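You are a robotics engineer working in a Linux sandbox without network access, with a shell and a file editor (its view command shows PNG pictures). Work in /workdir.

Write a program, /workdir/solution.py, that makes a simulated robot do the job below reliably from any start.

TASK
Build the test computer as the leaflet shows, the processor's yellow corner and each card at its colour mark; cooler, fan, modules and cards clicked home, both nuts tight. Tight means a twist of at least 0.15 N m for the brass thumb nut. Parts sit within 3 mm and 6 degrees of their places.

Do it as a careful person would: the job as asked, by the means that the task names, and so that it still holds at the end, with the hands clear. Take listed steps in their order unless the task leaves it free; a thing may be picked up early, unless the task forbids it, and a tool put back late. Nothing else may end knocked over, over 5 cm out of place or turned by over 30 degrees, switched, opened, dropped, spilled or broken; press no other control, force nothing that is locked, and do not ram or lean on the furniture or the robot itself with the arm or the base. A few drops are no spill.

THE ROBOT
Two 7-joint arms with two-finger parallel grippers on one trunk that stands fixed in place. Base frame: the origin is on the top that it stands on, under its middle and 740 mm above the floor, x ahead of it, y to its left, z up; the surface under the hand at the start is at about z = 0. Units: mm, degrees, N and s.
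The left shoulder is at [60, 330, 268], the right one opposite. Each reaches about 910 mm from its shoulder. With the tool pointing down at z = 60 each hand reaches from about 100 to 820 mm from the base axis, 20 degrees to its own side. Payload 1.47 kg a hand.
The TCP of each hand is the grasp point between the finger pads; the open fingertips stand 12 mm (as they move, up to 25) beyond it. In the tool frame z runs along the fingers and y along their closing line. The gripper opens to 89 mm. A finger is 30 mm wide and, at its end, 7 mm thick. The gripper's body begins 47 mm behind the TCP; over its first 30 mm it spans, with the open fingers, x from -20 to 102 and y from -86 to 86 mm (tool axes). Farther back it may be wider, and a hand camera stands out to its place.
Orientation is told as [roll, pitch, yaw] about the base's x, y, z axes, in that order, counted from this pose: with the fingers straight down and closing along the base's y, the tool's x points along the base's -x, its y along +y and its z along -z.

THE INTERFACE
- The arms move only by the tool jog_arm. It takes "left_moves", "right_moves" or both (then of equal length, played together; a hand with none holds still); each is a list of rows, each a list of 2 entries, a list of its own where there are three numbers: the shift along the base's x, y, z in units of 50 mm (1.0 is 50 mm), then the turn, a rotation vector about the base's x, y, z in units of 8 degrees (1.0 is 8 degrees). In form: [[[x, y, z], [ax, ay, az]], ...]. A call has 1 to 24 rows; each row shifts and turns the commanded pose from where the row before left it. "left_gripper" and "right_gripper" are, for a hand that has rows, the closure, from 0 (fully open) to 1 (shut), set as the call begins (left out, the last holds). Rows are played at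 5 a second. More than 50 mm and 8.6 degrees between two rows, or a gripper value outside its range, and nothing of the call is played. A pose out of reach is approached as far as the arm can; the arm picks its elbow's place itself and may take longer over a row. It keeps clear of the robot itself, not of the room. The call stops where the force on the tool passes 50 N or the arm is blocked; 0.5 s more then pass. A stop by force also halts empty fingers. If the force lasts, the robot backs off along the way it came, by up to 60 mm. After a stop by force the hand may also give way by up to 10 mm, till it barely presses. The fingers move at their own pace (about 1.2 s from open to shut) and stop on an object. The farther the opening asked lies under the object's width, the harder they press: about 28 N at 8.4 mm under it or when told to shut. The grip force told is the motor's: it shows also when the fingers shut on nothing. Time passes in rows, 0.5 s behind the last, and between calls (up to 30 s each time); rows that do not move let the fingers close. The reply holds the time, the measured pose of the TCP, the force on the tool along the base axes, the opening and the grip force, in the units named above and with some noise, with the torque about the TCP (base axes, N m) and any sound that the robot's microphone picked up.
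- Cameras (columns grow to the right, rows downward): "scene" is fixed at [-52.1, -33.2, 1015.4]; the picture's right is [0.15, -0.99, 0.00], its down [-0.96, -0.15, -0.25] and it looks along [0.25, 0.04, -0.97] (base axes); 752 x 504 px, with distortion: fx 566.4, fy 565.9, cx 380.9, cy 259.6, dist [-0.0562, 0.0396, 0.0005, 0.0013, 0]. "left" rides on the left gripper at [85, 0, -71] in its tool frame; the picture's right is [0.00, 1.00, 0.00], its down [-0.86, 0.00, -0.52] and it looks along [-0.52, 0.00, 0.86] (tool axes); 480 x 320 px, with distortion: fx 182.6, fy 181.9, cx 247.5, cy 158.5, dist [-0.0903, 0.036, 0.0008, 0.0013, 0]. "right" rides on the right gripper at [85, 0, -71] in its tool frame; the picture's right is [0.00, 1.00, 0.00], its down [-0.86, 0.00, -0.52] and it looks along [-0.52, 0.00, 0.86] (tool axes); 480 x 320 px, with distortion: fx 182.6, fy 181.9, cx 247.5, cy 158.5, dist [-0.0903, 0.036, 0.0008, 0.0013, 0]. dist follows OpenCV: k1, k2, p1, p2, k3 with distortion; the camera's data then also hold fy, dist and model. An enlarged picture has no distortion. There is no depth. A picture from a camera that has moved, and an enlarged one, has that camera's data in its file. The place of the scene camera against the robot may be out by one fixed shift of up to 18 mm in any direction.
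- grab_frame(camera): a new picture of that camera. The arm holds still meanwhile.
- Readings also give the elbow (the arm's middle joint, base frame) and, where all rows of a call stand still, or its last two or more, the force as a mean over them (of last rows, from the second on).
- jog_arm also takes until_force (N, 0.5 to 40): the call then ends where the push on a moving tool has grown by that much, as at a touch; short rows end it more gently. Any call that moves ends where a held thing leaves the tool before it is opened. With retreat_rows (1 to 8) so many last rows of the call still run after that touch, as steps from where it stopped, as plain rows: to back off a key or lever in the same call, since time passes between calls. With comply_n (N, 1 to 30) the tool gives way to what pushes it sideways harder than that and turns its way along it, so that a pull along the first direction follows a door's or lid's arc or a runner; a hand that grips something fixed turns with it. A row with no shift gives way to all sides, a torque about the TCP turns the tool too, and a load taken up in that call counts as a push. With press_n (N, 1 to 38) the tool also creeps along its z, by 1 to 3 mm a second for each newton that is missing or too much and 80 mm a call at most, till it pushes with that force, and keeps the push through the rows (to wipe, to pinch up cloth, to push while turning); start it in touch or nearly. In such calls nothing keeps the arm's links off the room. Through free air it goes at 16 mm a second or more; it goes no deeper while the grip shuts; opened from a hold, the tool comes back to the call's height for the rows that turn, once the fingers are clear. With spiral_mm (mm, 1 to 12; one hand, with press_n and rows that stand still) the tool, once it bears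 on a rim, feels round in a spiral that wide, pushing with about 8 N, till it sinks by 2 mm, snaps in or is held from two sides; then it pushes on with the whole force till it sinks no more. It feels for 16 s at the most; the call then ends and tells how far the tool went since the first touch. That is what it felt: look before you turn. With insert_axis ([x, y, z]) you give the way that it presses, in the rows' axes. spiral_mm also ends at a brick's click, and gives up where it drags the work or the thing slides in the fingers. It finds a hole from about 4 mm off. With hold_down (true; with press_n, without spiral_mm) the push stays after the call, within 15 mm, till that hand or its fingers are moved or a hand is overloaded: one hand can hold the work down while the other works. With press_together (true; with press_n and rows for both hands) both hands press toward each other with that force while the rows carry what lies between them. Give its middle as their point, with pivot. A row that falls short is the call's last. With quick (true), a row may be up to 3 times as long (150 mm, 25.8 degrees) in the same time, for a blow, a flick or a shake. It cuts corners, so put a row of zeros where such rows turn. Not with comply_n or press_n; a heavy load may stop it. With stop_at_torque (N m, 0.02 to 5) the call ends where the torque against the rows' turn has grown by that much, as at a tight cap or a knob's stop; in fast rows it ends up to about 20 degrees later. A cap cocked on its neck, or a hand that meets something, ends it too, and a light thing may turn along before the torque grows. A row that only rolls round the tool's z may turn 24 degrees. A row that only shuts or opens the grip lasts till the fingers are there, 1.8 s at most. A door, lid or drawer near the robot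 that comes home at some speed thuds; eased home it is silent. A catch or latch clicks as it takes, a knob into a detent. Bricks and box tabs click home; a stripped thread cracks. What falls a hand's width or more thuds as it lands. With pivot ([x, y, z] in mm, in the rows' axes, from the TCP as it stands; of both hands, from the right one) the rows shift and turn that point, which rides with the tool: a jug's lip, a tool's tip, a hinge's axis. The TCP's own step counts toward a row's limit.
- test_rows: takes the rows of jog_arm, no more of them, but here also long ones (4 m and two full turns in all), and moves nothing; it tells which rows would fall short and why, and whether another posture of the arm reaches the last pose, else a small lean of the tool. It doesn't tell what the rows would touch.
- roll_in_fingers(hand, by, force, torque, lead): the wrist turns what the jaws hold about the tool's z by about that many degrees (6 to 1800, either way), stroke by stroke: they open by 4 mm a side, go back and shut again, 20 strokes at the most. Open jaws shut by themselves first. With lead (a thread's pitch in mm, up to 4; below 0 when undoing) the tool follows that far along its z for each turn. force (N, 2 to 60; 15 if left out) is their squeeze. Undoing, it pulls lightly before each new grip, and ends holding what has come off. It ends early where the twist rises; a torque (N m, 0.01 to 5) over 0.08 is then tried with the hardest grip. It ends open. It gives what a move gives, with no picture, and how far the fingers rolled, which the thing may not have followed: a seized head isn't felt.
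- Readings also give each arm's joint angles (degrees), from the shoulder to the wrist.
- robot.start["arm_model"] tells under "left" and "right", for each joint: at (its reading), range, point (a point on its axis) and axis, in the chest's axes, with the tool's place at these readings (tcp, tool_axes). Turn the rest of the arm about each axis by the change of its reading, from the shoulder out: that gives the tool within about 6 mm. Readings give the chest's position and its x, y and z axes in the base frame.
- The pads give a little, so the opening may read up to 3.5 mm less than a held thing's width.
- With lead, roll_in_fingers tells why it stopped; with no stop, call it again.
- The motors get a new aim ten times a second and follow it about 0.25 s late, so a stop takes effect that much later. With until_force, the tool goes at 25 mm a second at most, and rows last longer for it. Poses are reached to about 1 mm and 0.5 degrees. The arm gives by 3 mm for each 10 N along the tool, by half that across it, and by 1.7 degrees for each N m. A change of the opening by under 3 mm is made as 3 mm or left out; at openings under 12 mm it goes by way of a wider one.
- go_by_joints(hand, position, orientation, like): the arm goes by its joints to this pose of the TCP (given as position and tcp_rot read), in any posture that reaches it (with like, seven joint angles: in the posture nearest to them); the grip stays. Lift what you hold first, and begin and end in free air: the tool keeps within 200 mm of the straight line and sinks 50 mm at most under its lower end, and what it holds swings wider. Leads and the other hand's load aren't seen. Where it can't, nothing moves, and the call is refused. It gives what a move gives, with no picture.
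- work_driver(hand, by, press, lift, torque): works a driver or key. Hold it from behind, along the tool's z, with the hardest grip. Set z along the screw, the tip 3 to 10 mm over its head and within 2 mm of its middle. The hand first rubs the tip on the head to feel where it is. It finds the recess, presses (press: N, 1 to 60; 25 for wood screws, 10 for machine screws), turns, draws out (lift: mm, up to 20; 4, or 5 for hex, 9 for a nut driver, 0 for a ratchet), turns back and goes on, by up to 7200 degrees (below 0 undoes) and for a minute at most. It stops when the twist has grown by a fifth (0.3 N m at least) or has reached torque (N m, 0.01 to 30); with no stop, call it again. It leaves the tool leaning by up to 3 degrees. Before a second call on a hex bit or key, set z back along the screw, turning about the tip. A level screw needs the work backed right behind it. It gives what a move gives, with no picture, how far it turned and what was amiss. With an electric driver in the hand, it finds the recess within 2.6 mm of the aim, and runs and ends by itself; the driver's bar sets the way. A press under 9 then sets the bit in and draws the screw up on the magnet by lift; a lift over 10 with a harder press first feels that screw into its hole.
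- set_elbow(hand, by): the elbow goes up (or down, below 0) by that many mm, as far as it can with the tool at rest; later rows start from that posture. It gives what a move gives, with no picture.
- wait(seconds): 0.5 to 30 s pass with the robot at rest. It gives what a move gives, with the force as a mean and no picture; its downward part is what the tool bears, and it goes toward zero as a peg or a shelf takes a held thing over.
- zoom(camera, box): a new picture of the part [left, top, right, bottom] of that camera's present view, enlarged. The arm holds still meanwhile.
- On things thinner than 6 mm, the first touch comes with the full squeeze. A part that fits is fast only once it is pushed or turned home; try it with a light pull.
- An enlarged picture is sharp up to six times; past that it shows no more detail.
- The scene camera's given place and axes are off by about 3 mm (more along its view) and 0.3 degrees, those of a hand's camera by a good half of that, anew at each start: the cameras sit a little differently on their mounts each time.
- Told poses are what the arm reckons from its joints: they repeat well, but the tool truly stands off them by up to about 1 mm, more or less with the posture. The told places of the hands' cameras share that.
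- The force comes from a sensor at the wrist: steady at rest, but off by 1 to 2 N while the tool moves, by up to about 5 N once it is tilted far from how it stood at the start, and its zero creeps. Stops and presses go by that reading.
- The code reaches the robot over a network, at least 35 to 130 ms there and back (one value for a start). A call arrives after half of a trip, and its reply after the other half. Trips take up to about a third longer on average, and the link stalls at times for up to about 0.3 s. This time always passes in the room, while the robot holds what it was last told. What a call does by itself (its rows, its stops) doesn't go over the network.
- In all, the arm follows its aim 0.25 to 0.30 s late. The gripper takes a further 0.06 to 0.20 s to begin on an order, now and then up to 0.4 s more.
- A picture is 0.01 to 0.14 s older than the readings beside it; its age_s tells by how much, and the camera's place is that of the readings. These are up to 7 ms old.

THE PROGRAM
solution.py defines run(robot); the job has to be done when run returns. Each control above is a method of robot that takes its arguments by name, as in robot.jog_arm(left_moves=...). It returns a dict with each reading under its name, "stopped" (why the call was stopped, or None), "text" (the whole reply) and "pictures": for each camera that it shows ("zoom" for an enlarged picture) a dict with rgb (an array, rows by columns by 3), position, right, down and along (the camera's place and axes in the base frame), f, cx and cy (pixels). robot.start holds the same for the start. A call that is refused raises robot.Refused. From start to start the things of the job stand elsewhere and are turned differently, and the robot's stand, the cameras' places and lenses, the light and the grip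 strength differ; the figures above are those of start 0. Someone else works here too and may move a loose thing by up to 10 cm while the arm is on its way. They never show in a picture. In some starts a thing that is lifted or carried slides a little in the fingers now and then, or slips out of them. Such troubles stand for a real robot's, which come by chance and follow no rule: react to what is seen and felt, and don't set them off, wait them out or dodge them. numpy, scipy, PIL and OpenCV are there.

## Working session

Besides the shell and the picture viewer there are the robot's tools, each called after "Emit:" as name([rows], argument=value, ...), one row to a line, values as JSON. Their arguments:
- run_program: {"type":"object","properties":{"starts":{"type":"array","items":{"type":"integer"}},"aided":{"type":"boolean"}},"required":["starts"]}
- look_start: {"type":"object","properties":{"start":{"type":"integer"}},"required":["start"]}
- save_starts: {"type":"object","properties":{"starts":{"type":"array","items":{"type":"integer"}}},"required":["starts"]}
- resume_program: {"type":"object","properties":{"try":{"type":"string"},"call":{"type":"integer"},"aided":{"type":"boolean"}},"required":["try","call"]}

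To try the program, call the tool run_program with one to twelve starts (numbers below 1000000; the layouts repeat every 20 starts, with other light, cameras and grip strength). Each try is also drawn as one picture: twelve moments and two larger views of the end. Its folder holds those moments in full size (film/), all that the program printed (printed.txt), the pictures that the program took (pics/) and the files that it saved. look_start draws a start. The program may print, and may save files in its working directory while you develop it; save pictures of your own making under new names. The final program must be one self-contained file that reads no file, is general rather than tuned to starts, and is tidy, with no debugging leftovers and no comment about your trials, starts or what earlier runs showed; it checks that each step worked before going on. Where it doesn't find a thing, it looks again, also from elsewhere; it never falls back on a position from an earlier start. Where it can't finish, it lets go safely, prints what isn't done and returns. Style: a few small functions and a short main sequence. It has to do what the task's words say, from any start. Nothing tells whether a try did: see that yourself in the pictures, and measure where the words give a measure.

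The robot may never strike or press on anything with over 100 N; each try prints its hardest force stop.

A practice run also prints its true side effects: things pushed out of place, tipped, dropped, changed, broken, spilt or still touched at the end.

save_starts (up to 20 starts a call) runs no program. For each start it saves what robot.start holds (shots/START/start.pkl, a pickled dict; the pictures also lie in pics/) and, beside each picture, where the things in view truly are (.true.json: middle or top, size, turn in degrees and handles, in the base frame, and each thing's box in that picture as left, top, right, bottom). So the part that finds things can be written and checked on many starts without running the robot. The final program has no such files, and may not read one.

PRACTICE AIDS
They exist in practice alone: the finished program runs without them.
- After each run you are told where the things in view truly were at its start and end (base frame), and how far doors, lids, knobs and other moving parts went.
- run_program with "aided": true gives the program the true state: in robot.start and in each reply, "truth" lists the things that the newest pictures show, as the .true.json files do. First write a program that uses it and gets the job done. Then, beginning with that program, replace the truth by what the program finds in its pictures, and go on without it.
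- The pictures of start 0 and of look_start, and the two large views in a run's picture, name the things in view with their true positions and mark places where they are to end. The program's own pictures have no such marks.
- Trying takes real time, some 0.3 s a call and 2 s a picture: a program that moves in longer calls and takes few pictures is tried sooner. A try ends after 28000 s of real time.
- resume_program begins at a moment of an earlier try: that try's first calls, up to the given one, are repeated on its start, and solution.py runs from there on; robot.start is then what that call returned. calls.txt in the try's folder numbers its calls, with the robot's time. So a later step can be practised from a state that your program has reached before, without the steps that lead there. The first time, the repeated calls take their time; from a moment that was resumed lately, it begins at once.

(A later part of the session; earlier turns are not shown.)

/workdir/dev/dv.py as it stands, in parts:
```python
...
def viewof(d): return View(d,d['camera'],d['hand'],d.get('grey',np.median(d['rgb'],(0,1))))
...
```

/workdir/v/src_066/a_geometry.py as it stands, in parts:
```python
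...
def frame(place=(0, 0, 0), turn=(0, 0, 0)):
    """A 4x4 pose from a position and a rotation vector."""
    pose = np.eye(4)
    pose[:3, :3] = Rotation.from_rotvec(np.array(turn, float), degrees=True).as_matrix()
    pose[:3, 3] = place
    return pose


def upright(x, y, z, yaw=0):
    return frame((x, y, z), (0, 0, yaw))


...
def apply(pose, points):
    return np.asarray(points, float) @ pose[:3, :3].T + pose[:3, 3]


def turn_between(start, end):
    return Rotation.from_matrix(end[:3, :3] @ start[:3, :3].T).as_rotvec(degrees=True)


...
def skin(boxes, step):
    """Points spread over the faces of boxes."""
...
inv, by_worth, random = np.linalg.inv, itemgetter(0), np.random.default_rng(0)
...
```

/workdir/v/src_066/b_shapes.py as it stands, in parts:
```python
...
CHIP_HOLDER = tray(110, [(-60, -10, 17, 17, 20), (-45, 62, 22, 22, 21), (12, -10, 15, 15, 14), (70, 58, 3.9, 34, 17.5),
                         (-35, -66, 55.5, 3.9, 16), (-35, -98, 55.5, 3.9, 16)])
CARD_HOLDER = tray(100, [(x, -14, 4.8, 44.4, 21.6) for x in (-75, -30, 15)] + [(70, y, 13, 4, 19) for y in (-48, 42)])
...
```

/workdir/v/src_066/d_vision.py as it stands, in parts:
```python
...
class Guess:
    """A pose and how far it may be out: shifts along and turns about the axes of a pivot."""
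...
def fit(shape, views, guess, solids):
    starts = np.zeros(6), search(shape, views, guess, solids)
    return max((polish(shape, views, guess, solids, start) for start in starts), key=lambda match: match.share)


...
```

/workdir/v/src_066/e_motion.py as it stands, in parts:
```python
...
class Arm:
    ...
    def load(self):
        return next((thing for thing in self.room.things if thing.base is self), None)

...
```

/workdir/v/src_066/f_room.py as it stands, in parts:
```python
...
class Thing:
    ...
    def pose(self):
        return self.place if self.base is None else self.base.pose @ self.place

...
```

```bash
cd /workdir; f(){ awk -v a=$2 -v b=$3 '/^  #/{n=substr($1,2)+0} n>=a && n<=b' runs/069_start$1/printed.txt | cut -c1-${4:-190}; }; echo 316; f 316 246 272; echo 322; f 322 448 466;  f 322 488 503
```

```text
316
  #246 400s jog r  p[432.8, 93.2, 80.8] r[-0.4, -2.3, 114.1] F[-0.1, 0.3, 2.8] g1.7/24  
  * press 1 [-0.32  1.01  0.34]
  #247 402s jog r {'gripper': 0.89} p[432.5, 93.7, 80.2] r[-0.4, -2.3, 114.1] F[0.2, -0.2, 0.2] g9.9/0  
  #248 403s jog r  p[432.4, 93.4, 100.2] r[-0.4, -2.3, 114.1] F[0.1, -0.3, 0.4] g9.9/0  
  #249 405s jog r  p[432.4, 93.7, 168.3] r[-0.4, -2.3, 114.1] F[0.1, -0.1, 0.5] g9.9/0  
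== 4 memory module call 249
  #250 407s go_ r  p[478.4, -133.9, 367.0] r[-0.2, 1.6, 148.1] F[0.1, -0.3, 0.3] g9.9/0 [32, -4, -6, 98, -2, 84, 58] 
  #251 409s go_ r  p[345.3, -350.2, 500.0] r[0.0, 0.3, 180.0] F[0.4, -0.3, 0.4] g9.9/0 [15, -28, -11, 96, -6, 111, 3] 
  * pick right tilt 4.49 tool tilt 10.0 mid [-0.74  0.   20.55]
  #254 411s go_ r  p[321.2, -214.9, 363.8] r[1.2, -0.8, -128.1] F[0.4, -0.1, 0.2] g9.9/0 [7, -38, 12, 127, 6, 90, -36] 
  #255 413s go_ r  p[273.3, -214.0, 178.7] r[0.0, -9.9, -89.9] F[0.5, 0.0, 0.3] g9.9/0 [-1, -48, 34, 158, 16, 69, -74] 
  #256 414s jog r {'gripper': 0.85} p[273.2, -214.3, 178.3] r[0.0, -9.9, -89.9] F[0.5, -0.1, 0.3] g13.9/0  
  fit#95 MEMORY 0.79 [-0.46  0.35  0.   -0.    0.55  0.49]
  #258 419s jog r {'force': 8} p[273.9, -214.8, 82.7] r[-0.1, -9.9, -89.4] F[0.4, -0.2, 0.3] g13.9/0  
  fit#96 MEMORY 0.70 [-0.03  0.01 -0.   -0.   -0.27  0.08]
  #260 421s jog r {'force': 8} p[274.0, -214.8, 82.8] r[-0.1, -9.9, -89.4] F[0.3, -0.1, 0.2] g13.9/0  
  #261 423s jog r {'force': 6} p[273.7, -214.5, 51.6] r[-0.1, -9.9, -89.4] F[0.4, -0.3, 0.4] g13.9/0  
  #262 424s jog r {'force': 6} p[273.9, -215.4, 50.3] r[-0.1, -9.9, -89.4] F[0.3, -0.2, 0.7] g13.9/0  
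  #263 426s jog r {'force': 6} p[273.9, -215.4, 51.3] r[-0.1, -9.9, -89.4] F[0.1, -0.2, 0.5] g13.9/0  
  #264 427s jog r {'force': 4} p[273.7, -215.4, 48.0] r[-0.1, -9.9, -89.4] F[0.1, -0.1, 0.5] g13.9/0  
  #265 429s jog r {'gripper': 1.0} p[272.2, -215.6, 47.6] r[-0.5, -10.5, -89.5] F[-4.8, 0.1, 2.3] g4.0/26  
  #266 431s jog r  p[273.7, -214.3, 68.3] r[0.2, -10.3, -89.7] F[0.1, 0.2, 0.4] g4.0/26  
  #267 433s jog r  p[274.2, -214.5, 178.3] r[0.2, -10.3, -89.7] F[0.3, 0.0, 0.1] g3.6/25  
  #268 435s go_ r  p[298.3, -82.2, 261.8] r[-0.2, -0.8, -139.5] F[0.5, -0.3, 0.5] g3.6/25 [26, -26, 17, 135, 8, 71, -2] 
  #269 437s go_ r  p[329.7, 30.3, 289.6] r[-0.2, -0.3, 163.0] F[0.3, -0.2, 0.2] g3.6/26 [49, -6, 4, 113, 1, 73, 70] 
  fit#97 FINGER_BACKS 0.92 [ 0.16  0.   -1.06 -0.    0.    0.  ]
  fit#98 MEMORY 0.87 [ 1.04  0.    0.23 -0.75  1.04  0.  ]
  * tilt -0.74
  * seat 35.0 90.0
  #271 440s go_ r  p[424.1, -3.7, 178.6] r[-0.2, -10.9, -156.1] F[0.3, -0.3, 0.1] g3.6/26 [41, 14, -1, 106, 4, 70, 15] 
  #272 441s jog r  p[413.2, 19.2, 178.6] r[-0.2, -10.9, -156.2] F[0.4, -0.2, 0.1] g3.6/26  
322
  #448 802s jog l  p[426.7, 46.9, 167.6] r[0.7, -0.1, -89.3] F[-0.1, -0.5, -0.1] g10.1/0  
== 9 clamp bar call 448
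  #449 804s go_ l  p[423.6, 154.3, 379.8] r[1.3, 6.1, -137.9] F[-0.3, -0.4, -0.1] g10.1/0 [45, -17, -13, 110, -9, 84, 75] 
  #450 806s go_ l  p[344.9, 350.2, 500.3] r[0.1, -0.1, -180.0] F[0.0, -0.3, 0.3] g10.1/0 [55, -35, -30, 95, -19, 116, 21] 
  * pick left tilt 0.01 tool tilt 0.01 mid [-0.    0.   22.16]
  #453 809s go_ l  p[397.8, 305.0, 338.3] r[-0.4, -3.2, 88.4] F[-0.5, -0.1, 0.2] g10.1/0 [60, -38, -38, 123, -25, 89, -62] 
  #454 811s go_ l  p[347.3, 231.3, 169.1] r[-0.2, 0.0, -10.3] F[-0.4, -0.4, 0.2] g10.1/0 [68, -42, -46, 152, -32, 63, -144] 
  #455 813s jog l {'gripper': 0.73} p[347.3, 231.3, 169.0] r[-0.2, 0.0, -10.2] F[-0.3, -0.4, 0.2] g24.1/0  
  fit#140 BAR 0.99 [-1.82  0.2  -0.02  0.    0.01  0.02]
  #457 819s jog l {'force': 8} p[345.4, 231.5, 63.8] r[-0.2, 0.0, -10.2] F[-0.3, -0.3, 0.1] g24.1/0  
  fit#141 BAR 0.92 [ 0.04 -0.13 -0.06  0.    0.02  0.  ]
  #459 820s jog l {'force': 8} p[345.4, 231.5, 63.8] r[-0.2, 0.0, -10.2] F[-0.2, -0.3, 0.2] g24.1/0  
  #460 822s jog l {'force': 6} p[345.7, 231.3, 47.8] r[-0.2, 0.0, -10.2] F[-0.6, -0.4, 0.2] g24.1/0  
  #461 823s jog l {'force': 4} p[345.9, 231.1, 44.6] r[-0.2, 0.0, -10.2] F[-0.5, -0.2, 0.0] g24.1/0  
  #462 826s jog l {'gripper': 1.0} p[345.9, 231.1, 44.6] r[-0.2, 0.0, -10.2] F[-0.3, -0.4, 0.2] g14.0/28  
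  #463 828s jog l  p[346.0, 231.7, 64.6] r[-0.2, 0.0, -10.2] F[-0.4, -0.3, -0.7] g14.0/28  
  #464 829s jog l  p[345.5, 231.2, 166.6] r[-0.2, -0.2, -10.2] F[-0.5, -0.1, -0.4] g0.0/23  stopped in row 5 (left hand): the held thing left the tool; the commanded pose is now the measured
clamp bar: the left hand met something
  #466 833s jog r {'gripper': 0.77} p[345.6, -350.4, 499.8] r[0.1, 0.0, -179.9] F[0.1, -0.1, -0.5] g20.2/0  
  #488 878s go_ l  p[344.9, 349.9, 500.1] r[0.0, -0.1, 179.8] F[-0.1, -0.5, -0.3] g88.9/0 [55, -35, -30, 95, -19, 115, 21] 
  * pick left tilt 7.09 tool tilt 7.09 mid [-0.    0.   22.16]
  #491 880s go_ l  p[333.6, 209.1, 385.5] r[4.6, 2.9, 160.9] F[0.1, -0.6, -0.3] g88.9/0 [14, -36, 4, 124, 7, 90, -2] 
  #492 882s go_ l  p[346.5, 232.9, 170.8] r[7.0, -0.7, 166.9] F[-0.6, -0.1, 0.4] g88.9/0 [-25, -36, 37, 152, 31, 63, -23] 
  #493 885s jog l {'gripper': 0.73} p[346.4, 232.9, 170.5] r[6.9, -0.5, 166.9] F[-0.3, -0.4, 0.2] g23.8/0  
  fit#149 BAR 0.88 [ 1.2  -0.8  -0.01  0.01  0.   -0.1 ]
  #495 890s jog l {'force': 8} p[346.8, 228.8, 68.9] r[6.9, -0.6, 166.9] F[-0.3, -0.2, 0.5] g23.8/0  
  fit#150 BAR 0.93 [ 0.04 -0.08 -2.08  0.05 -0.43  0.03]
  #497 892s jog l {'force': 8} p[347.0, 228.4, 67.0] r[6.9, 0.1, 166.9] F[-0.3, -0.5, 0.4] g23.8/0  
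  #498 894s jog l {'force': 6} p[346.5, 226.5, 46.7] r[6.9, 0.0, 166.9] F[-0.2, 0.1, 0.5] g23.8/0  
  #499 895s jog l {'force': 4} p[346.0, 225.7, 44.4] r[6.9, 0.1, 166.9] F[-0.1, -0.2, 0.4] g23.8/0  
  #500 898s jog l {'gripper': 1.0} p[346.3, 225.7, 44.0] r[6.9, 0.1, 166.9] F[-0.1, 0.0, 0.2] g14.4/27  
  #501 900s jog l  p[347.3, 228.0, 64.2] r[6.9, 0.1, 166.9] F[-0.2, -0.1, -0.3] g14.4/28  
  #502 901s jog l  p[346.7, 228.4, 170.0] r[6.9, 0.2, 166.9] F[-0.1, -0.2, 0.1] g0.0/19  stopped in row 6 (left hand): the held thing left the tool; the commanded pose is now the measured on
clamp bar: the left hand met something
```

```bash
cd /workdir; sed -n 1,180p src/b_shapes.py | grep -n -i -A14 "HOLDER\|^MEMORY =" | head -90; sed -n '/^def fit/,/^def [a-z_]*(/p' src/d_vision.py; sed -n '/^def polish/,/^def fit/p' src/d_vision.py; cat dev/fb.py | head -30
```

```text
109:    """A holder with its back wall and its rests, each given by middle, half sizes and height."""
110-    rests = [(0, depth - 2.7, 95, 1.7, 28)] + rests
111-    return Shape([block(0, 0, 95, depth, 0, 10)] + [block(*rest[:4], 10, rest[4]) for rest in rests],
112-                 [outline(rectangle(0, 0, 95, depth), 0, 10, 0, 6), outline(rectangle(*rests[0][:4]), 10, 28, 0, 8, False)]
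113-                 + [brows(rectangle(*rest[:4]), rest[4], 5) for rest in rests])
114-
115-
116:CHIP_HOLDER = tray(110, [(-60, -10, 17, 17, 20), (-45, 62, 22, 22, 21), (12, -10, 15, 15, 14), (70, 58, 3.9, 34, 17.5),
117-                         (-35, -66, 55.5, 3.9, 16), (-35, -98, 55.5, 3.9, 16)])
118:CARD_HOLDER = tray(100, [(x, -14, 4.8, 44.4, 21.6) for x in (-75, -30, 15)] + [(70, y, 13, 4, 19) for y in (-48, 42)])
119-
120-PROCESSOR = Shape(
121-    [block(0, 0, 22.5, 22.5, 0, 2.6), block(0, 0, 13.7, 13.7, 2.6, 4.6)],
122-    [outline(np.array([(-22.5, -15.6), (-15.6, -22.5), (22.5, -22.5), (22.5, 22.5), (-22.5, 22.5)]), 0, 2.6, 0, 3, False),
123-     underside(rectangle(0, 0, 22.5, 22.5), 0),
124-     marking(rectangle(0, 0, 13.7, 13.7), 4.6, 1, 2.5), edge((-6.4, -22.5, 2.6), (-22.5, -6.4, 2.6), sign=1, pitch=1.5)])
125-
126-
127-def heat_sink():
128-    """Eleven fins on a plate, with a push pin in a tab at either end and four pins for the fan."""
129-    plate, fins, pins = rectangle(0, 0, 25.8, 26), range(-25, 26, 5), (-35.5, 35.5)
130-    tabs = outline(rectangle(0, 0, 40.5, 5.75), 0, 3.4, 0, 2)
131-    edges = [outline(plate, 0, 30, 0, 4, top=False), underside(plate, 0, 0, 5), tabs[np.abs(tabs[:, 0]) > 26]]
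132-    for side, pin in zip((-1, 1), pins):
--
168:MEMORY = board(54, 25, (-52, 52), 0, 31, [block(0, 0, 1.8, 50, -22.6, -10.6)],
169-               chips=[rectangle(y, -16.6, 4.8, 6) for y in np.linspace(-44.8, 44.8, 8)])
170-CARD = board(60, 62, (-45.5, 34), 13.7, 70,
171-             [block(5, 0, 4, 58, -60, -20), block(6.7, 60.7, 9, 0.5, -62, 6.5), block(6.7, 66.3, 9, 6, 5.5, 6.5)],
172-             bracket=[marking(rectangle(6.7, 66.3, 9, 6), 6.5, 0, 2),
173-                      outline(rectangle(6.7, 60.7, 9, 0.5), -62, 5, top=False)])
174-BAR = Shape(
175-    [block(0, 0, 81, 7, 0, 8)],
176-    [outline(rectangle(0, 0, 81, 7), 0, 8, 0, 4)] + [marking(circle(x, 0, 3.75, 10), 8, 0) for x in (-72, 72)])
177-NUT = Shape(
178-    [block(0, 0, 10.4, 6, 5, 15), block(0, 0, 6, 10.4, 5, 15), block(0, 0, 4.9, 4.9, 0, 5)],
179-    [outline(circle(0, 0, 11.7, 24), 5.6, 14.6), outline(circle(0, 0, 7), 0, 4, top=False),
180-     marking(circle(0, 0, 3.25), 15, -1), underside(circle(0, 0, 3.25), 0, -1), underside(circle(0, 0, 7), 0)])
def fit(shape, views, guess, solids):
    starts = np.zeros(6), search(shape, views, guess, solids)
    return max((polish(shape, views, guess, solids, start) for start in starts), key=lambda match: match.share)


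def contrast(view, shape, pose):
def polish(shape, views, guess, solids, change):
    """Draws the shape's edges onto the nearest ones in the pictures; tells what it found."""
    stiffness = guess.doubt ** -2
    for reach in (3, 2, 1.5, 1.5):
        poses = guess.changed(change + np.r_[np.zeros((1, 6)), 0.01 * np.eye(6)])
        slopes, misses, seen = np.zeros((0, 6)), np.zeros(0), np.zeros(0, bool)
        for view in views:
            points, normals, signs = view.edges(shape, poses[0], solids)
            if len(points):
                spots = view.project(placed(poses, points))
                miss, found = view.nearest_edges(spots[0], normals, signs, reach)
                slopes = np.r_[slopes, ((spots[1:] - spots[0]) * normals).sum(2).T / 0.01]
                misses, seen = np.r_[misses, miss], np.r_[seen, found]
        step = np.zeros(6)
        for _ in range(5):
            weighted = slopes.T * seen / (1 + ((misses - slopes @ step) / (0.3 * reach)) ** 2) / (1 + len(seen) / 40)
            step = np.linalg.solve(weighted @ slopes + np.diag(stiffness), weighted @ misses - stiffness * change)
        change = change + step
    seen &= np.abs(misses - slopes @ step) < 1
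    shifts = slopes[:, :2]
    least = eigh(shifts[seen].T @ shifts[seen], shifts.T @ shifts + 10 * np.eye(2), eigvals_only=True)[0]
    return Match(guess.changed(change[None])[0], seen.sum() / max(len(seen), 25), least)


def fit(shape, views, guess, solids):
# fan benchmark: python3 dev/fb.py [hard|easy|neg|all|tags] [show] [true]
from dv import *
import multiprocessing as mp
class RM:
    def __init__(s,f): s.f=f; s.parts=[]
    def solids(s,*a): return s.f['solids']
def job(f):
    cv2.setNumThreads(1)
    part=Part('fan',(0,0,0)); views=[viewof(d) for d in f['views']]; room=RM(f); t=f['t']; t0=time.time()
    c=np.array(t['centre']); mid=FAN.middle; extra=''
    if 'true' in sys.argv:
        out=[]
        for yaw in range(0,360,90):
          for h in range(0,360,15) if t['tilt']>4 else (0,):
            pose=frame(c,t['tilt']*np.array([np.cos(np.radians(h)),np.sin(np.radians(h)),0]))@upright(0,0,0,t['yaw']+yaw/4*(t['tilt']>4))@frame(-mid)
            pivot=frame(c-views[0].eye)@views[0].camera
            m=fit(FAN,views,Guess(pose,pivot,(2,2,3,5,5,7)),f['solids']); out.append(m)
        m=max(out,key=lambda m:m.share); pose=m.pose; w=m.share
    else:
        w,pose=recognise(room,part,views,f['place'],2.3 if 'wide' in sys.argv else 1)
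    m=polish(FAN,views,Guess(pose,frame(apply(pose,mid)),np.full(6,.01)),f['solids'],np.zeros(6))
    extra='share %.2f least %.2f like %.2f n %d'%(m.share,m.least,np.mean([likeness(v,FAN,pose,f["solids"]) for v in views]),len(views[0].edges(FAN,pose,f['solids'])[0]))
    v=views[0]; e=np.linalg.norm(v.project(apply(pose,mid))-v.project(c))/v.f*np.linalg.norm(c-v.eye); dt=tilt_of(pose)-t['tilt']
    bad=(e>5 or abs(dt)>9) if f['pos'] else (w>.1 and e>5)
    z=3; u=(v.project(c if f['pos'] else apply(pose,mid))*z).round().astype(int).clip(0,(480*z,320*z))
    im=cv2.copyMakeBorder(draw(v,[(FAN,pose)],z,f['solids']),200,200,200,200,0)[u[1]:u[1]+400,u[0]:u[0]+400].copy()
    im=(255*(im/255)**.6).astype(np.uint8)
    cv2.putText(im,'%s %.2f t%.0f/%d'%(f['tag'],w,tilt_of(pose),t['tilt']),(3,20),0,.6,(255,255,0),2)
    return im,bad,'%s x%d %.2f t%.0f/%d e%.1f %s %s %.0fs'%(f['tag'],len(views),w,tilt_of(pose),t['tilt'],e,'BAD' if bad else '',extra,time.time()-t0)
if __name__=='__main__':
```

```bash
cd /workdir; cat src/c_arm.py; grep -h "would meet\|out of reach" runs/069_start*/printed.txt runs/06[0-5]_start*/printed.txt 2>/dev/null | sed 's/.*(row [0-9]*: //' | cut -c1-160 | sort | uniq -c | sort -rn | head
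```

```text
# ---------------------------------------------------------------- the robot's shape and reach

def fingertip(gap):
    """How far the fingertips stand beyond the TCP at this opening."""
    return np.sqrt(55 ** 2 - (gap / 2 - 9) ** 2) - 29.8


def hand_boxes(gap):
    tip, boxes = fingertip(gap), []
    for side in (-1, 1):
        for half_x, inner, outer, low, high in ((16, 0, 7, 0, 41), (9, 7, 14, 9, 50), (16, 0, 22, 41, 72),
                                                (7, 22, 36, 52, 85), (7, 36, 50, 61, 95)):
            boxes.append(box((-half_x, half_x), side * (gap / 2 + np.array([inner, outer])), (tip - low, tip - high)))
    return np.array(boxes + [box((-27, 27), (-52, 52), (-47, -150)), box((-52, -27), (-18, 18), (-78, -130)),
                             box((70, 106), (-14, 14), (-62, -100)), box((27, 70), (-7, 7), (-90, -125))])


@cache
def hand_skin(gap, step=200):
    return skin(hand_boxes(gap), step)


def lowest(tool, gap):
    return apply(tool, hand_skin(round(gap)))[:, 2].min()


def finger_edges(side, gap=88.8):
    """The silhouette of an open finger as the hand's own camera sees it."""
    pad, tip = side * gap / 2, fingertip(gap)
    lines = (((16, pad + 7.4 * side, tip - 4), (16, pad + 7.4 * side, tip - 17)),
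             ((15, pad + 3 * side, tip - 1), (15, pad + 6 * side, tip - 1)),
             ((-10, pad, tip - 1.6), (10, pad, tip - 1.6)), ((-14, pad, tip - 22), (-14, pad, tip - 6)))
    return np.concatenate([edge(*line, ((1, 0, 0), NO_FACE), side, 1) for line in lines])


FINGERS = Shape([block(0, 0, 1, 1, -1, 1)], [finger_edges(-1), finger_edges(1)])
# The back of a finger that holds a board, as it is seen from the tool's +y or -y.
FINGER_BACKS = Shape([block(0, 0, 1, 1, -1, 1)], [
    edge((x0, 7.8 * side, z0), (x1, 7.8 * side, z1), ((0, side, 0), NO_FACE), 0, 1) for side in (-1, 1)
    for x0, z0, x1, z1 in ((-16, -12, -16, 21), (-12, 25.3, 12, 25.3), (16, 21, 16, -12))])


def rod(link, start, end, radius, count=2):
    return [(link, *point, radius) for point in np.linspace(start, end, count)]


# Balls (link, x, y, z, radius) that fill the right arm as it points straight up; the left is its mirror image.
ARM_BALLS = np.array(
    rod(0, (0, 0, 40), (0, 0, 200), 50, 4) + rod(0, (0, -5, 268), (0, 20, 268), 52)
    + rod(1, (0, 80, 268), (0, 70, 370), 55) + rod(1, (0, 30, 410), (0, 0, 470), 50)
    + rod(2, (10, 0, 510), (52, 0, 561), 50) + rod(3, (52, -70, 561), (-15, -70, 575), 56)
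    + rod(3, (-25, -45, 640), (-25, 0, 730), 52, 3) + rod(4, (-25, 20, 810), (-25, 55, 900), 42)
    + rod(5, (-25, 0, 903), (-101, 0, 903), 46) + rod(5, (-101, 0, 950), (-101, 0, 1000), 44)
    + rod(6, (-101, -22, 1060), (-101, 22, 1060), 40) + rod(6, (-189, 0, 1069), (-150, 0, 1042), 22)
    + rod(6, (-101, -45, 1105), (-101, 45, 1105), 28, 3) + rod(6, (-101, -15, 1155), (-101, 15, 1155), 22))
POLE_BALLS = np.array(rod(0, (2, 0, 120), (-70, 0, 450), 20, 12) + rod(0, (-70, 0, 480), (-120, 0, 900), 45, 8))
STAND = (np.eye(4), np.array([box((-112, 75), (-27, 27), (82, 106)), block(0, 0, 42, 42, 0, 82),
                              block(0, 0, 62, 35, 0, 10)]))
COLUMNS = [(upright(60, y, 0, yaw), np.array([block(0, 0, 60, 25, 0, 12), block(0, 0, 48, 20, 0, 300)]))
           for y in (-330, 330) for yaw in (0, 45, 90, 135)]


def ball_gaps(first, first_radii, second, second_radii):
    apart = np.linalg.norm(first[..., :, None, :] - second[..., None, :, :], axis=-1)
    return (apart - first_radii[:, None] - second_radii).min((-1, -2))


class Chain:
    """The kinematics of one arm, for many postures at once."""

    def __init__(self, start, side):
        model = start['arm_model'][side]
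        self.mirror = 1 if side == 'right' else -1
        self.rest, self.limits = np.array(model['at']), np.array(model['range'])
        self.axes = unit(np.array(model['axis']))
        self.points = np.array(model['point']) + start['chest position']
        self.tcp = frame(np.array(model['tcp']) + start['chest position'])
        self.tcp[:3, :3] = np.array(model['tool_axes']).T
        self.owner, self.radii = ARM_BALLS[:, 0].astype(int), ARM_BALLS[:, 4]
        straight = ARM_BALLS[:, 1:4] * (1, self.mirror, 1) + (*self.points[0, :2], 0)
        back = inv(self.links(np.zeros((1, 7)))[0])
        self.centres = np.array([(*apply(back[link], point), 1) for link, point in zip(self.owner, straight)])

    def links(self, joints):
        turns = (joints - self.rest)[..., None] * self.axes
        spins = Rotation.from_rotvec(turns.reshape(-1, 3), degrees=True).as_matrix().reshape(-1, 7, 3, 3)
        links = np.tile(np.eye(4), (len(joints), 7, 1, 1))
        links[..., :3, :3] = spins
        links[..., :3, 3] = self.points - np.einsum('nkij,kj->nki', spins, self.points)
        for k in range(1, 7):
            links[:, k] = links[:, k - 1] @ links[:, k]
        return links

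    def tools(self, joints):
        return self.links(joints)[:, 6] @ self.tcp

    def balls(self, joints):
        return np.einsum('nkij,kj->nki', self.links(joints)[:, self.owner, :3], self.centres)

    def solve(self, goal, joints, rounds=30):
        """Takes each posture the shortest way to the goal; tells which got there."""
        joints = joints.copy()
        for _ in range(rounds):
            links = self.links(joints)
            tools = links[:, 6] @ self.tcp
            turn = Rotation.from_matrix(goal[:3, :3] @ tools[:, :3, :3].transpose(0, 2, 1)).as_rotvec()
            error = np.c_[(goal[:3, 3] - tools[:, :3, 3]) / 300, turn]
            axes = np.einsum('nkij,kj->nki', links[..., :3, :3], self.axes)
            points = np.einsum('nkij,kj->nki', links[..., :3, :3], self.points) + links[..., :3, 3]
            slopes = np.concatenate([np.cross(axes, tools[:, None, :3, 3] - points) / 300, axes], -1)
            square = slopes.transpose(0, 2, 1) @ slopes + 3e-4 * np.eye(6)
            step = np.degrees(slopes @ np.linalg.solve(square, error[..., None]))[..., 0]
            joints += step * 25 / np.maximum(np.abs(step).max(1, keepdims=True), 25)
        return joints, np.abs(error).max(1) < 2e-3

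    def postures(self, goal):
        """Elbow-up postures at the goal."""
        out = goal[:2, 3] - self.points[0, :2]
        bearing = np.degrees(np.arctan2(out[1], out[0]))
        seeds = []
        for swivel, lean in itertools.product(range(-75, 76, 15), (-30, 20)):
            spin = self.mirror * (bearing - yaw_of(goal @ DOWN))
            seeds.append([self.mirror * bearing - swivel, lean, swivel, 120, 0, 65, spin % 360 - 180])
        joints, reached = self.solve(goal, np.array(seeds, float))
        joints[:, 4::2] = (joints[:, 4::2] + 180) % 360 - 180
        return joints[reached & (np.abs(joints[:, 2]) < 100) & (joints[:, 5] > 15)]

    def slack(self, joints):
        """Degrees left before any joint's end."""
        return np.minimum(joints - self.limits[:, 0], self.limits[:, 1] - joints).min(1)

    def own_clearance(self, balls):
        """How far the arm keeps from itself and from the camera's pole."""
        low, high, hand = self.owner <= 1, self.owner >= 4, self.owner == 6
        middle = (self.owner == 2) | (self.owner == 3)
        return np.min([ball_gaps(balls[:, high], self.radii[high], balls[:, low], self.radii[low]),
                       ball_gaps(balls[:, hand], self.radii[hand], balls[:, middle], self.radii[middle]),
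                       ball_gaps(balls, self.radii, POLE_BALLS[:, 1:4], POLE_BALLS[:, 4])], 0)
      6 the arm would meet the robot's body; short by 0.0 mm and 1.0 degrees)
      4 the arm would meet the other arm; short by 8.0 mm and 0.0 degrees)
      3 the arm would meet the other arm; short by 6.0 mm and 0.0 degrees)
      2 the arm would meet the other arm; short by 5.0 mm and 0.0 degrees)
      1 the arm would meet the other arm; short by 7.0 mm and 0.0 degrees)
      1 the arm would meet the other arm; short by 0.0 mm and 3.0 degrees)
```

```bash
cd /workdir; export PYTHONPATH=$PYTHONPATH:dev; cat dev/dv.py | head -30; ls runs/06[0-9]_start*/fits.pkl | wc -l; cat > dev/sb.py <<'E'
from dv import *
import glob,pickle,multiprocessing as mp
HOMES={'MEMORY':(CHIP_HOLDER,[upright(-35,y,43.3,-90) for y in (-66,-98)]),'REGULATOR':(CHIP_HOLDER,[upright(70,58,54)]),'CARD':(CARD_HOLDER,[upright(x,-8.5,84.3) for x in (15,-30,-75)])}
def job(a):
    cv2.setNumThreads(1)
    tag,f=a; shape=globals()[f['name']]; H,homes=HOMES[f['name']]
    hs=[p for p,b in f['solids'] if b.shape==H.boxes.shape and np.allclose(b,H.boxes)]
    if not hs: return ''
    views=[viewof(d) for d in f['views']]; foot=upright(0,0,shape.skin[:,2].min()+3)
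    others=[(p,b) for p,b in f['solids'] if not(b.shape==H.boxes.shape and np.allclose(b,H.boxes))]+[(f['pose'],shape.boxes)]
    m=fit(H,views,Guess(hs[0],frame(apply(f['pose'],shape.middle)),(2,2,0.3,0.05,0.05,0.5)),others)
    home=min((m.pose@h for h in homes),key=lambda h:np.linalg.norm((h-f['pose'])[:3,3]))
    def rel(p):
        D=inv(home@foot)@p@foot; return '%5.1f %5.1f t%5.1f y%5.1f'%(D[0,3],D[1,3],turn_between(np.eye(4),D)[1],turn_between(np.eye(4),D)[2])
    n=fit(shape,views,Guess(home,home@foot,(0.4,2,0.3,0.2,3,0.3)),others[:-1]+[(m.pose,H.boxes)])
    return '%s %-9s holder %.2f d%s | prior %s | old %.2f %s | new %.2f %s'%(tag,f['name'],m.share,(inv(hs[0])@m.pose)[:2,3].round(1),rel(f['prior']),f['share'],rel(f['pose']),n.share,rel(n.pose))
if __name__=='__main__':
    jobs=[]
    for p in sorted(glob.glob(sys.argv[1])):
        for f in pickle.load(open(p,'rb')):
            if f['name'] in sys.argv[2].split(',') and 'doubt' in f and abs(f['doubt'][0]-2/3)<.01 and f['doubt'][4]==3: jobs.append((p.split('/')[-2][-3:]+':%d'%f['n'],f))
    with mp.Pool(2) as P:
        for l in P.imap(job,jobs): print(l)
E
time python3 dev/sb.py 'runs/069_start*/fits.pkl' MEMORY,REGULATOR,CARD
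```

```text
import sys,glob,pickle,time,json
sys.path[:0]=['/workdir']
exec(''.join(open(p).read() for p in sorted(glob.glob('/workdir/src/[a-z]_*.py'))))
from tools import montage
np.set_printoptions(precision=2,suppress=True,linewidth=170)
def camof(p):
    C=frame(p['position']); C[:3,:3]=np.c_[p['right'],p['down'],p['along']]; return C
def delta(A,B):
    D=inv(A)@B; return np.r_[D[:3,3],turn_between(np.eye(4),D)]
def draw(v,items,scale=2,solids=[]):
    im=cv2.resize(v.rgb.astype(np.uint8),None,fx=scale,fy=scale,interpolation=cv2.INTER_CUBIC)
    for shape,pose in items:
        P,n,s=v.edges(shape,pose,solids)
        if not len(P): continue
        u=v.project(apply(pose,P)); m,f=v.nearest_edges(u,n,s,1.5)
        for a,mm,ff in zip(u,m,f):
            cv2.circle(im,tuple(np.round((a+.5)*scale-.5).astype(int).tolist()),1,(0,255,0) if ff and abs(mm)<.5 else (255,255,0) if ff and abs(mm)<1 else (255,0,255),-1)
    return im
def shape_of(n): return globals()[n]
def guess_of(f): return Guess(f['prior'],f['pivot'],f['doubt'])
def viewof(d): return View(d,d['camera'],d['hand'],d.get('grey',np.median(d['rgb'],(0,1))))
def fits(run): return pickle.load(open(glob.glob('/workdir/runs/%s/fits.pkl'%run)[0],'rb'))
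class _R:
    class Refused(Exception): pass
def room_at(run,key):
    CP=pickle.load(open('/workdir/runs/%s/cp.pkl'%run,'rb'))[key]
    r=_R(); r.start=CP['start']; room=Room(r); nodes=room.things+room.arms
    for o,d in zip(nodes,CP['nodes']): vars(o).update(d)
    for t,b in zip(room.things,CP['bases']): t.base=None if b is None else nodes[b]
    vars(room).update(CP['room']); return room
17
306:163 REGULATOR holder 0.91 d[ 0.7 -0.3] | prior  -2.7   1.0 t -0.4 y  0.1 | old 0.74  -2.8   0.9 t -0.6 y  0.0 | new 0.83   0.1   0.3 t -4.8 y -0.1
306:209 MEMORY    holder 0.90 d[1.3 2.5] | prior  -1.1  -0.3 t -0.6 y  0.2 | old 0.87  -0.9  -0.3 t -1.6 y  0.1 | new 0.85  -0.1  -0.3 t -3.3 y -0.0
306:247 MEMORY    holder 0.95 d[1.3 2.7] | prior  -1.7   0.1 t  0.1 y -0.0 | old 0.84  -2.3  -0.1 t  0.1 y -0.0 | new 0.53  -0.1  -0.4 t -1.2 y -0.0
306:285 CARD      holder 0.91 d[-1.  0.] | prior   0.8  -0.4 t  1.9 y  0.1 | old 0.73   0.7  -0.4 t  1.9 y  0.0 | new 0.76   0.1  -0.1 t  3.8 y  0.1
306:329 CARD      holder 0.91 d[-0.9  0. ] | prior   0.3  -0.2 t  4.0 y  0.4 | old 0.78   0.3  -0.1 t  4.1 y  0.3 | new 0.74   0.1   0.1 t  4.2 y  0.1
306:368 CARD      holder 0.92 d[-0.7 -0.3] | prior  -0.3  -0.2 t  4.3 y  0.4 | old 0.76  -0.2  -0.2 t  4.4 y  0.3 | new 0.48   0.0  -0.2 t  0.8 y -0.0
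313:267 REGULATOR holder 0.90 d[1.4 3.3] | prior  -3.0  -1.1 t  0.3 y  0.2 | old 0.44  -2.9  -1.1 t  1.3 y  0.1 | new 0.59   0.2   0.9 t -0.7 y  0.0
313:297 REGULATOR holder 0.89 d[3.4 1.1] | prior  -3.3   0.8 t  0.6 y -0.1 | old 0.81  -3.4   0.6 t  0.5 y -0.1 | new 0.81   0.2   0.6 t -5.0 y -0.0
313:336 MEMORY    holder 0.55 d[1.  2.2] | prior  -2.5  -0.4 t  2.5 y -0.2 | old 0.71  -2.6  -0.6 t  2.3 y -0.2 | new 0.70  -0.1   0.7 t -4.2 y -0.0
313:375 MEMORY    holder 0.70 d[1.5 3.3] | prior  -3.5   0.1 t  2.8 y  0.2 | old 0.77  -3.6   0.2 t  3.0 y  0.1 | new 0.69   0.0   0.5 t -0.1 y  0.0
313:413 CARD      holder 0.90 d[-1.2 -0.1] | prior   0.7  -0.3 t  2.1 y  0.0 | old 0.70   0.7  -0.2 t  2.1 y  0.0 | new 0.65   0.1   0.2 t  3.9 y  0.1
313:445 CARD      holder 0.90 d[-1.   0.1] | prior   0.6  -0.2 t  3.6 y  0.4 | old 0.72   0.4  -0.1 t  3.7 y  0.4 | new 0.71   0.0   0.3 t  4.2 y  0.1
313:485 CARD      holder 0.89 d[-0.8  0. ] | prior  -0.1   0.5 t  4.2 y  0.4 | old 0.76  -0.2   0.6 t  4.3 y  0.2 | new 0.73  -0.1   0.6 t  4.1 y  0.1
315:150 REGULATOR holder 0.89 d[ 0.8 -1.1] | prior  -3.6   0.5 t  0.1 y -0.1 | old 0.76  -3.6   0.4 t -0.1 y -0.1 | new 0.58  -0.1   0.2 t -0.2 y -0.1
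315:250 MEMORY    holder 0.85 d[-0.  -1.5] | prior  -6.5   0.4 t  4.9 y -0.2 | old 0.69  -6.5   0.3 t  4.8 y -0.2 | new 0.86  -0.2  -0.7 t -4.7 y  0.0
315:287 MEMORY    holder 0.88 d[0.4 3.3] | prior  -3.0   1.0 t  2.8 y -0.1 | old 0.76  -3.1   0.9 t  2.6 y -0.1 | new 0.70  -0.1  -0.8 t -2.6 y -0.2
316:172 REGULATOR holder 0.89 d[1.7 3.7] | prior  -2.8  -2.3 t -0.5 y -0.1 | old 0.69  -2.8  -2.3 t -0.7 y -0.1 | new 0.74   0.1   0.4 t -5.0 y -0.1
316:259 MEMORY    holder 0.92 d[0.8 3.6] | prior  -6.0   0.9 t  5.0 y  0.5 | old 0.70  -6.1   0.9 t  4.8 y  0.6 | new 0.82  -0.1  -0.0 t -3.2 y  0.1
321:167 REGULATOR holder 0.96 d[ 3.3 -0.4] | prior  -2.6   3.4 t -0.1 y -0.1 | old 0.80  -2.3   3.4 t -0.8 y -0.1 | new 0.84   0.2   0.4 t -4.5 y -0.1
321:204 MEMORY    holder 0.74 d[1.5 0.2] | prior  -3.8  -0.5 t  2.4 y -0.2 | old 0.81  -3.8  -0.6 t  2.1 y -0.1 | new 0.88  -0.1   0.5 t -2.2 y -0.0
321:242 MEMORY    holder 0.85 d[1.4 1.1] | prior  -1.6  -0.2 t  2.3 y  0.0 | old 0.81  -1.0  -0.2 t  6.6 y  0.0 | new 0.83   0.1   0.7 t  4.2 y  0.0
321:280 CARD      holder 0.83 d[ 1.1 -5.3] | prior   0.5   0.3 t  2.4 y -0.3 | old 0.72   0.6   0.3 t  2.4 y -0.2 | new 0.67   0.2   0.3 t  4.1 y -0.0
321:319 CARD      holder 0.90 d[ 0.3 -3.8] | prior  -0.5  -0.4 t  4.0 y  0.9 | old 0.74  -0.5  -0.6 t  4.7 y  0.6 | new 0.82   0.2  -0.7 t  4.3 y  0.1
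321:365 CARD      holder 0.81 d[ 1.7 -6.1] | prior  -0.0   1.4 t  2.6 y  0.1 | old 0.64   0.1   1.2 t  2.7 y  0.1 | new 0.70  -0.1   0.2 t  4.2 y  0.2
322:220 REGULATOR holder 0.90 d[-0.1  3. ] | prior  -3.4  -0.9 t  0.9 y  0.1 | old 0.76  -3.4  -0.7 t  0.4 y  0.1 | new 0.45  -0.1  -0.3 t -0.4 y -0.0
322:258 MEMORY    holder 0.78 d[-2.1  2.5] | prior  -5.6   2.2 t  4.7 y -0.1 | old 0.79  -5.6   2.1 t  4.7 y -0.1 | new 0.88  -0.1  -1.3 t -3.2 y -0.1
322:295 MEMORY    holder 0.89 d[-2.4  4.1] | prior  -2.7   2.3 t  1.2 y -0.1 | old 0.74  -2.8   2.3 t  1.9 y -0.1 | new 0.74  -0.0   0.5 t -0.7 y  0.3
322:333 CARD      holder 0.63 d[-0.8 -2.1] | prior   0.9  -0.3 t  2.0 y -0.1 | old 0.67   0.9  -0.4 t  2.0 y -0.1 | new 0.65   0.2  -0.2 t  4.1 y -0.0
322:371 CARD      holder 0.63 d[-0.3 -2. ] | prior   0.5  -0.4 t  3.8 y  0.1 | old 0.74   0.5  -0.4 t  4.0 y  0.1 | new 0.75   0.2  -0.2 t  4.2 y  0.0
322:418 CARD      holder 0.79 d[-0.2 -3.2] | prior   0.2   0.9 t  4.1 y  0.2 | old 0.79   0.2   0.9 t  4.2 y  0.1 | new 0.77   0.1   0.9 t  4.2 y  0.1
real	0m12.087s
user	0m20.250s
sys	0m1.035s
```

```bash
cd /workdir; grep "go_ l" runs/069_start321/printed.txt | grep "p\[34[45]" | cut -c1-140; awk '/^  #/{n=substr($1,2)+0} n>=478 && n<=500' runs/069_start321/printed.txt | grep -v "fit#" | cut -c1-170; echo; f(){ awk -v a=$2 -v b=$3 '/^  #/{n=substr($1,2)+0} n>=a && n<=b' runs/069_start$1/printed.txt | cut -c1-${4:-190}; }; echo 313; f 313 637 648 240; f 313 806 822 | grep -v "fit#"; grep -n "held up" -B7 runs/069_start313/printed.txt | head -9 | cut -c1-250
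```

```text
  #9 12s go_ l  p[345.0, 349.9, 499.5] r[0.0, -0.1, -180.0] F[-0.1, 0.3, -0.4] g88.8/0 [55, -35, -30, 95, -19, 116, 21] 
  #158 282s go_ l  p[344.3, 191.6, 357.5] r[-2.5, 0.0, 86.4] F[0.3, 0.1, -0.5] g58.0/0 [49, -35, -16, 126, -10, 86, -57] 
  #159 284s go_ l  p[345.1, 350.1, 500.2] r[0.2, 0.0, 179.9] F[0.9, 0.3, -0.3] g58.0/0 [55, -35, -30, 95, -19, 116, 21] 
  #272 478s go_ l  p[344.9, 350.0, 499.7] r[-0.1, 0.2, 179.8] F[-0.2, -0.2, -0.1] g12.0/0 [55, -35, -30, 95, -19, 115, 21] 
  #311 549s go_ l  p[344.9, 350.6, 499.8] r[0.3, 0.3, -180.0] F[-0.8, 0.0, -0.4] g10.0/0 [55, -36, -30, 95, -19, 115, 21] 
  #356 618s go_ l  p[345.1, 349.6, 500.2] r[0.2, 0.0, -180.0] F[0.2, 0.1, -0.1] g10.0/0 [55, -35, -30, 95, -19, 115, 21] 
  #401 689s go_ l  p[344.9, 350.2, 500.8] r[0.3, 0.0, -180.0] F[0.3, 0.5, -0.2] g10.0/0 [55, -35, -31, 94, -19, 116, 21] 
  #453 774s go_ l  p[344.8, 350.4, 499.9] r[-0.2, 0.0, -179.9] F[0.3, 0.3, -0.3] g88.8/0 [55, -35, -30, 95, -19, 116, 21] 
  #613 1188s go_ l  p[344.8, 349.6, 500.1] r[-0.1, 0.0, 179.9] F[1.0, 0.7, 0.1] g88.8/0 [40, -31, -24, 95, -13, 113, 14] 
  #625 1200s go_ l  p[344.8, 349.6, 500.2] r[-0.1, 0.0, 179.9] F[1.1, 0.7, -0.3] g88.8/0 [40, -31, -24, 95, -13, 113, 14] 
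  #636 1209s go_ l  p[344.8, 349.6, 500.2] r[-0.1, 0.0, 179.9] F[1.1, 0.9, -0.4] g88.8/0 [40, -31, -24, 95, -13, 113, 14] 
  #649 1221s go_ l  p[344.7, 349.9, 500.1] r[-0.1, 0.0, 179.9] F[1.0, 0.6, -0.3] g88.8/0 [40, -31, -24, 95, -13, 113, 14] 
  #661 1231s go_ l  p[344.8, 349.7, 499.8] r[-0.1, 0.0, 179.9] F[0.9, 0.1, -0.3] g88.8/0 [40, -31, -24, 95, -13, 113, 14] 
  #478 826s jog r  p[375.2, -9.6, 189.0] r[0.1, 0.1, -90.2] F[-0.2, 0.0, -0.5] g88.3/0  
  #480 828s jog r  p[424.8, -10.0, 189.1] r[0.1, 0.1, -90.2] F[-0.3, 0.2, -0.2] g88.3/0  
  rec#134 NUT 0.92 x2 [400. -39.   7.] tilt 1
  #482 841s go_ r  p[453.1, -179.6, 363.9] r[2.8, -0.8, -134.7] F[0.5, 0.2, -0.8] g88.3/0 [21, -11, 1, 107, -3, 84, -23] 
  #483 842s go_ r  p[344.9, -350.7, 500.0] r[-0.1, 0.1, 179.8] F[0.0, 0.3, -0.3] g88.3/0 [14, -27, -11, 96, -5, 111, 3] 
  * pick right tilt 0.0 tool tilt 0.0 mid [-0.    0.   18.62]
  #486 875s go_ r  p[443.4, -187.4, 348.9] r[0.0, 1.4, 117.3] F[-0.2, 0.5, 0.4] g88.3/0 [25, -14, -3, 111, -2, 82, 85] 
  #487 877s go_ r  p[400.5, -38.7, 169.1] r[-0.1, 0.2, 53.2] F[-0.2, 0.7, -0.3] g88.3/0 [36, 0, 4, 127, 0, 53, 168] 
  #488 880s jog r {'gripper': 0.62} p[400.5, -38.6, 169.0] r[-0.1, 0.2, 53.2] F[0.0, 0.7, -0.4] g33.6/0  
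  #490 886s jog r {'force': 8} p[401.1, -39.9, 51.6] r[-0.1, 0.2, 53.2] F[-0.1, 0.2, -0.4] g33.6/0  
  #492 888s jog r {'force': 8} p[401.5, -40.0, 52.7] r[-0.1, 0.2, 53.2] F[-0.2, 0.3, -0.7] g33.6/0  
  #493 890s jog r {'force': 6} p[401.1, -39.8, 30.1] r[-0.1, 0.2, 53.2] F[-0.1, 0.1, -0.1] g33.6/0  
  #494 891s jog r {'force': 4} p[401.1, -39.8, 26.7] r[-0.1, 0.2, 53.2] F[-0.1, 0.3, -0.4] g33.6/0  
  #495 894s jog r {'gripper': 1.0} p[401.2, -39.8, 26.7] r[-0.1, 0.2, 53.2] F[-0.2, 0.3, -0.1] g23.6/28  
  #496 895s jog r  p[401.2, -40.1, 47.1] r[-0.1, 0.2, 53.2] F[-0.2, 0.5, -0.5] g23.6/28  
  #497 897s jog r  p[400.7, -40.2, 168.4] r[-0.1, 0.2, 53.2] F[-0.5, 0.4, -0.6] g23.6/28  
  * seat 0.54 150.0
  #498 902s go_ r  p[100.2, 202.6, 182.2] r[-0.2, -0.1, -118.0] F[-0.3, 0.7, -0.8] g23.6/28 [80, 15, 6, 106, -2, 59, 25] 
  #499 903s jog r  p[135.8, 184.1, 181.8] r[-0.2, -0.1, -118.1] F[-0.1, 0.5, -0.7] g23.6/28  

313
  #638 1056s go_ l  p[339.9, 62.3, 244.1] r[7.5, -2.1, 16.9] F[0.4, -0.2, 0.4] g88.8/0 [62, -12, -14, 126, -8, 72, -112] 
  #639 1058s go_ l  p[327.8, -131.2, 248.1] r[-0.2, -6.8, 53.7] F[0.1, -0.3, 0.2] g88.8/0 [71, 14, -9, 96, -4, 73, -64] 
  #640 1060s go_ l  p[228.2, -303.2, 188.8] r[-0.3, -0.1, 90.0] F[0.4, 0.0, 0.0] g88.8/0 [74, 40, 2, 66, -2, 74, -14] 
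  #641 1063s jog l {'gripper': 0.0} p[228.3, -304.3, 188.8] r[-0.2, 0.0, 89.9] F[0.2, -0.4, 0.1] g88.8/0  
  #642 1064s jog l  p[253.4, -303.8, 189.3] r[-0.2, 0.0, 89.9] F[-0.1, -0.6, 0.0] g88.8/0  
  #644 1065s jog l  p[210.9, -303.9, 189.8] r[-0.3, 0.0, 90.0] F[0.0, -0.3, -0.1] g88.8/0  left hand out of reach, approached as far as the arm can: row 2 (row 2: the arm would meet the other arm; short by 7.0 mm and 0.0 degrees)
  #645 1066s jog l  p[210.9, -304.0, 189.4] r[-0.2, 0.0, 89.9] F[0.0, -0.4, -0.1] g88.8/0  left hand out of reach, approached as far as the arm can: row 1 (row 1: the arm would meet the other arm; short by 8.0 mm and 0.0 degrees)
  #646 1067s jog l  p[210.9, -304.0, 189.5] r[-0.2, 0.0, 89.9] F[-0.1, -0.3, -0.1] g88.8/0  left hand out of reach, approached as far as the arm can: row 1 (row 1: the arm would meet the other arm; short by 8.0 mm and 0.0 degrees)
  #647 1068s jog l  p[210.9, -304.0, 189.5] r[-0.2, 0.0, 89.9] F[0.0, -0.3, -0.1] g88.8/0  left hand out of reach, approached as far as the arm can: row 1 (row 1: the arm would meet the other arm; short by 8.0 mm and 0.0 degrees)
  #648 1069s jog l  p[210.9, -304.0, 189.5] r[-0.2, 0.0, 89.9] F[0.0, -0.3, -0.1] g88.8/0  left hand out of reach, approached as far as the arm can: row 1 (row 1: the arm would meet the other arm; short by 8.0 mm and 0.0 degrees)
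nut: the left hand was held up
  #807 1478s jog l {'force': 8} p[227.0, -276.8, 62.6] r[-0.2, 0.2, -78.1] F[-0.4, -0.3, -0.1] g33.9/0  
  #808 1480s jog l {'force': 6} p[227.4, -276.9, 40.0] r[-0.2, 0.2, -78.1] F[-0.4, -0.1, 0.2] g33.9/0  
  #809 1482s jog l {'force': 4} p[227.2, -277.1, 36.9] r[-0.2, 0.2, -78.1] F[-0.5, -0.1, 0.1] g33.9/0  
  #810 1484s jog l {'gripper': 1.0} p[227.2, -277.0, 36.9] r[-0.2, 0.2, -78.1] F[-0.6, 0.0, 0.2] g23.1/28  
  #811 1486s jog l  p[226.9, -276.7, 57.0] r[-0.2, 0.2, -78.1] F[-0.3, -0.2, -0.4] g23.1/28  
  #812 1488s jog l  p[226.9, -276.8, 168.6] r[-0.2, 0.2, -78.1] F[-0.4, -0.2, -0.5] g23.1/28  
  * seat -2.73 60.0
  #813 1490s go_ l  p[246.3, -118.5, 275.7] r[10.7, -0.4, -30.2] F[-0.2, -0.7, -0.3] g23.1/28 [29, 10, 47, 100, -15, 82, -132] 
  #814 1492s go_ l  p[222.9, 44.3, 294.0] r[14.5, -12.1, 26.9] F[-0.6, 0.0, -0.2] g23.1/28 [14, -25, 45, 122, 4, 89, -98] 
  #815 1494s go_ l  p[180.4, 156.5, 251.0] r[2.3, -15.9, 93.0] F[-0.2, -0.4, -0.3] g23.1/28 [1, -60, 42, 144, 22, 97, -64] 
  REFUSED go_by_joints it found no way there; nothing moved
nut: it found no way there; nothing moved
  #817 1497s jog r {'gripper': 0.42} p[345.0, -350.2, 499.9] r[-0.2, -0.1, 179.9] F[-0.4, 0.1, -0.2] g51.9/0  
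  #819 1499s go_ r  p[345.0, -350.2, 499.9] r[-0.2, -0.1, 179.9] F[-0.3, 0.1, -0.1] g51.9/0 [15, -27, -11, 96, -5, 111, 3] 
  #820 1500s go_ l  p[219.8, 206.5, 441.1] r[-3.6, 0.8, 126.3] F[-0.4, 0.0, -0.4] g23.1/28 [30, -48, 5, 119, 1, 107, -20] 
  #821 1502s go_ l  p[345.0, 349.6, 499.7] r[-0.1, -0.2, 180.0] F[-0.4, -0.6, -0.2] g23.1/28 [55, -35, -30, 95, -19, 116, 21] 
  * surveyed s826 []
  * seat -5.82 180.0
245-  * pressed [-2.32  0.84 -3.62] [ 1.6  2.8 14.2]
246-  #196 332s jog r  p[307.2, 79.4, 89.0] r[0.1, -8.7, -115.8] F[2.0, 4.1, -0.5] g50.1/26  
247-  #197 334s jog r  p[308.0, 80.1, 92.5] r[-0.1, -9.5, -115.7] F[-0.4, 3.6, -2.5] g50.1/27  
248-  #198 335s jog r  p[310.7, 80.0, 95.8] r[0.0, -9.9, -115.7] F[-1.4, 0.0, -0.4] g50.1/27  
249-  #199 336s jog r  p[311.4, 80.7, 96.3] r[0.4, -9.0, -115.8] F[0.6, -1.6, 2.4] g50.1/27  
250-  #200 337s jog r  p[310.3, 81.7, 96.0] r[0.0, -8.6, -115.8] F[2.2, -1.2, 5.0] g50.1/27  
251-  #201 339s jog r  p[310.5, 81.7, 95.9] r[-0.2, -8.7, -115.8] F[2.6, -1.3, 7.7] g50.1/28  
252:fan: the right hand was held up
--
```

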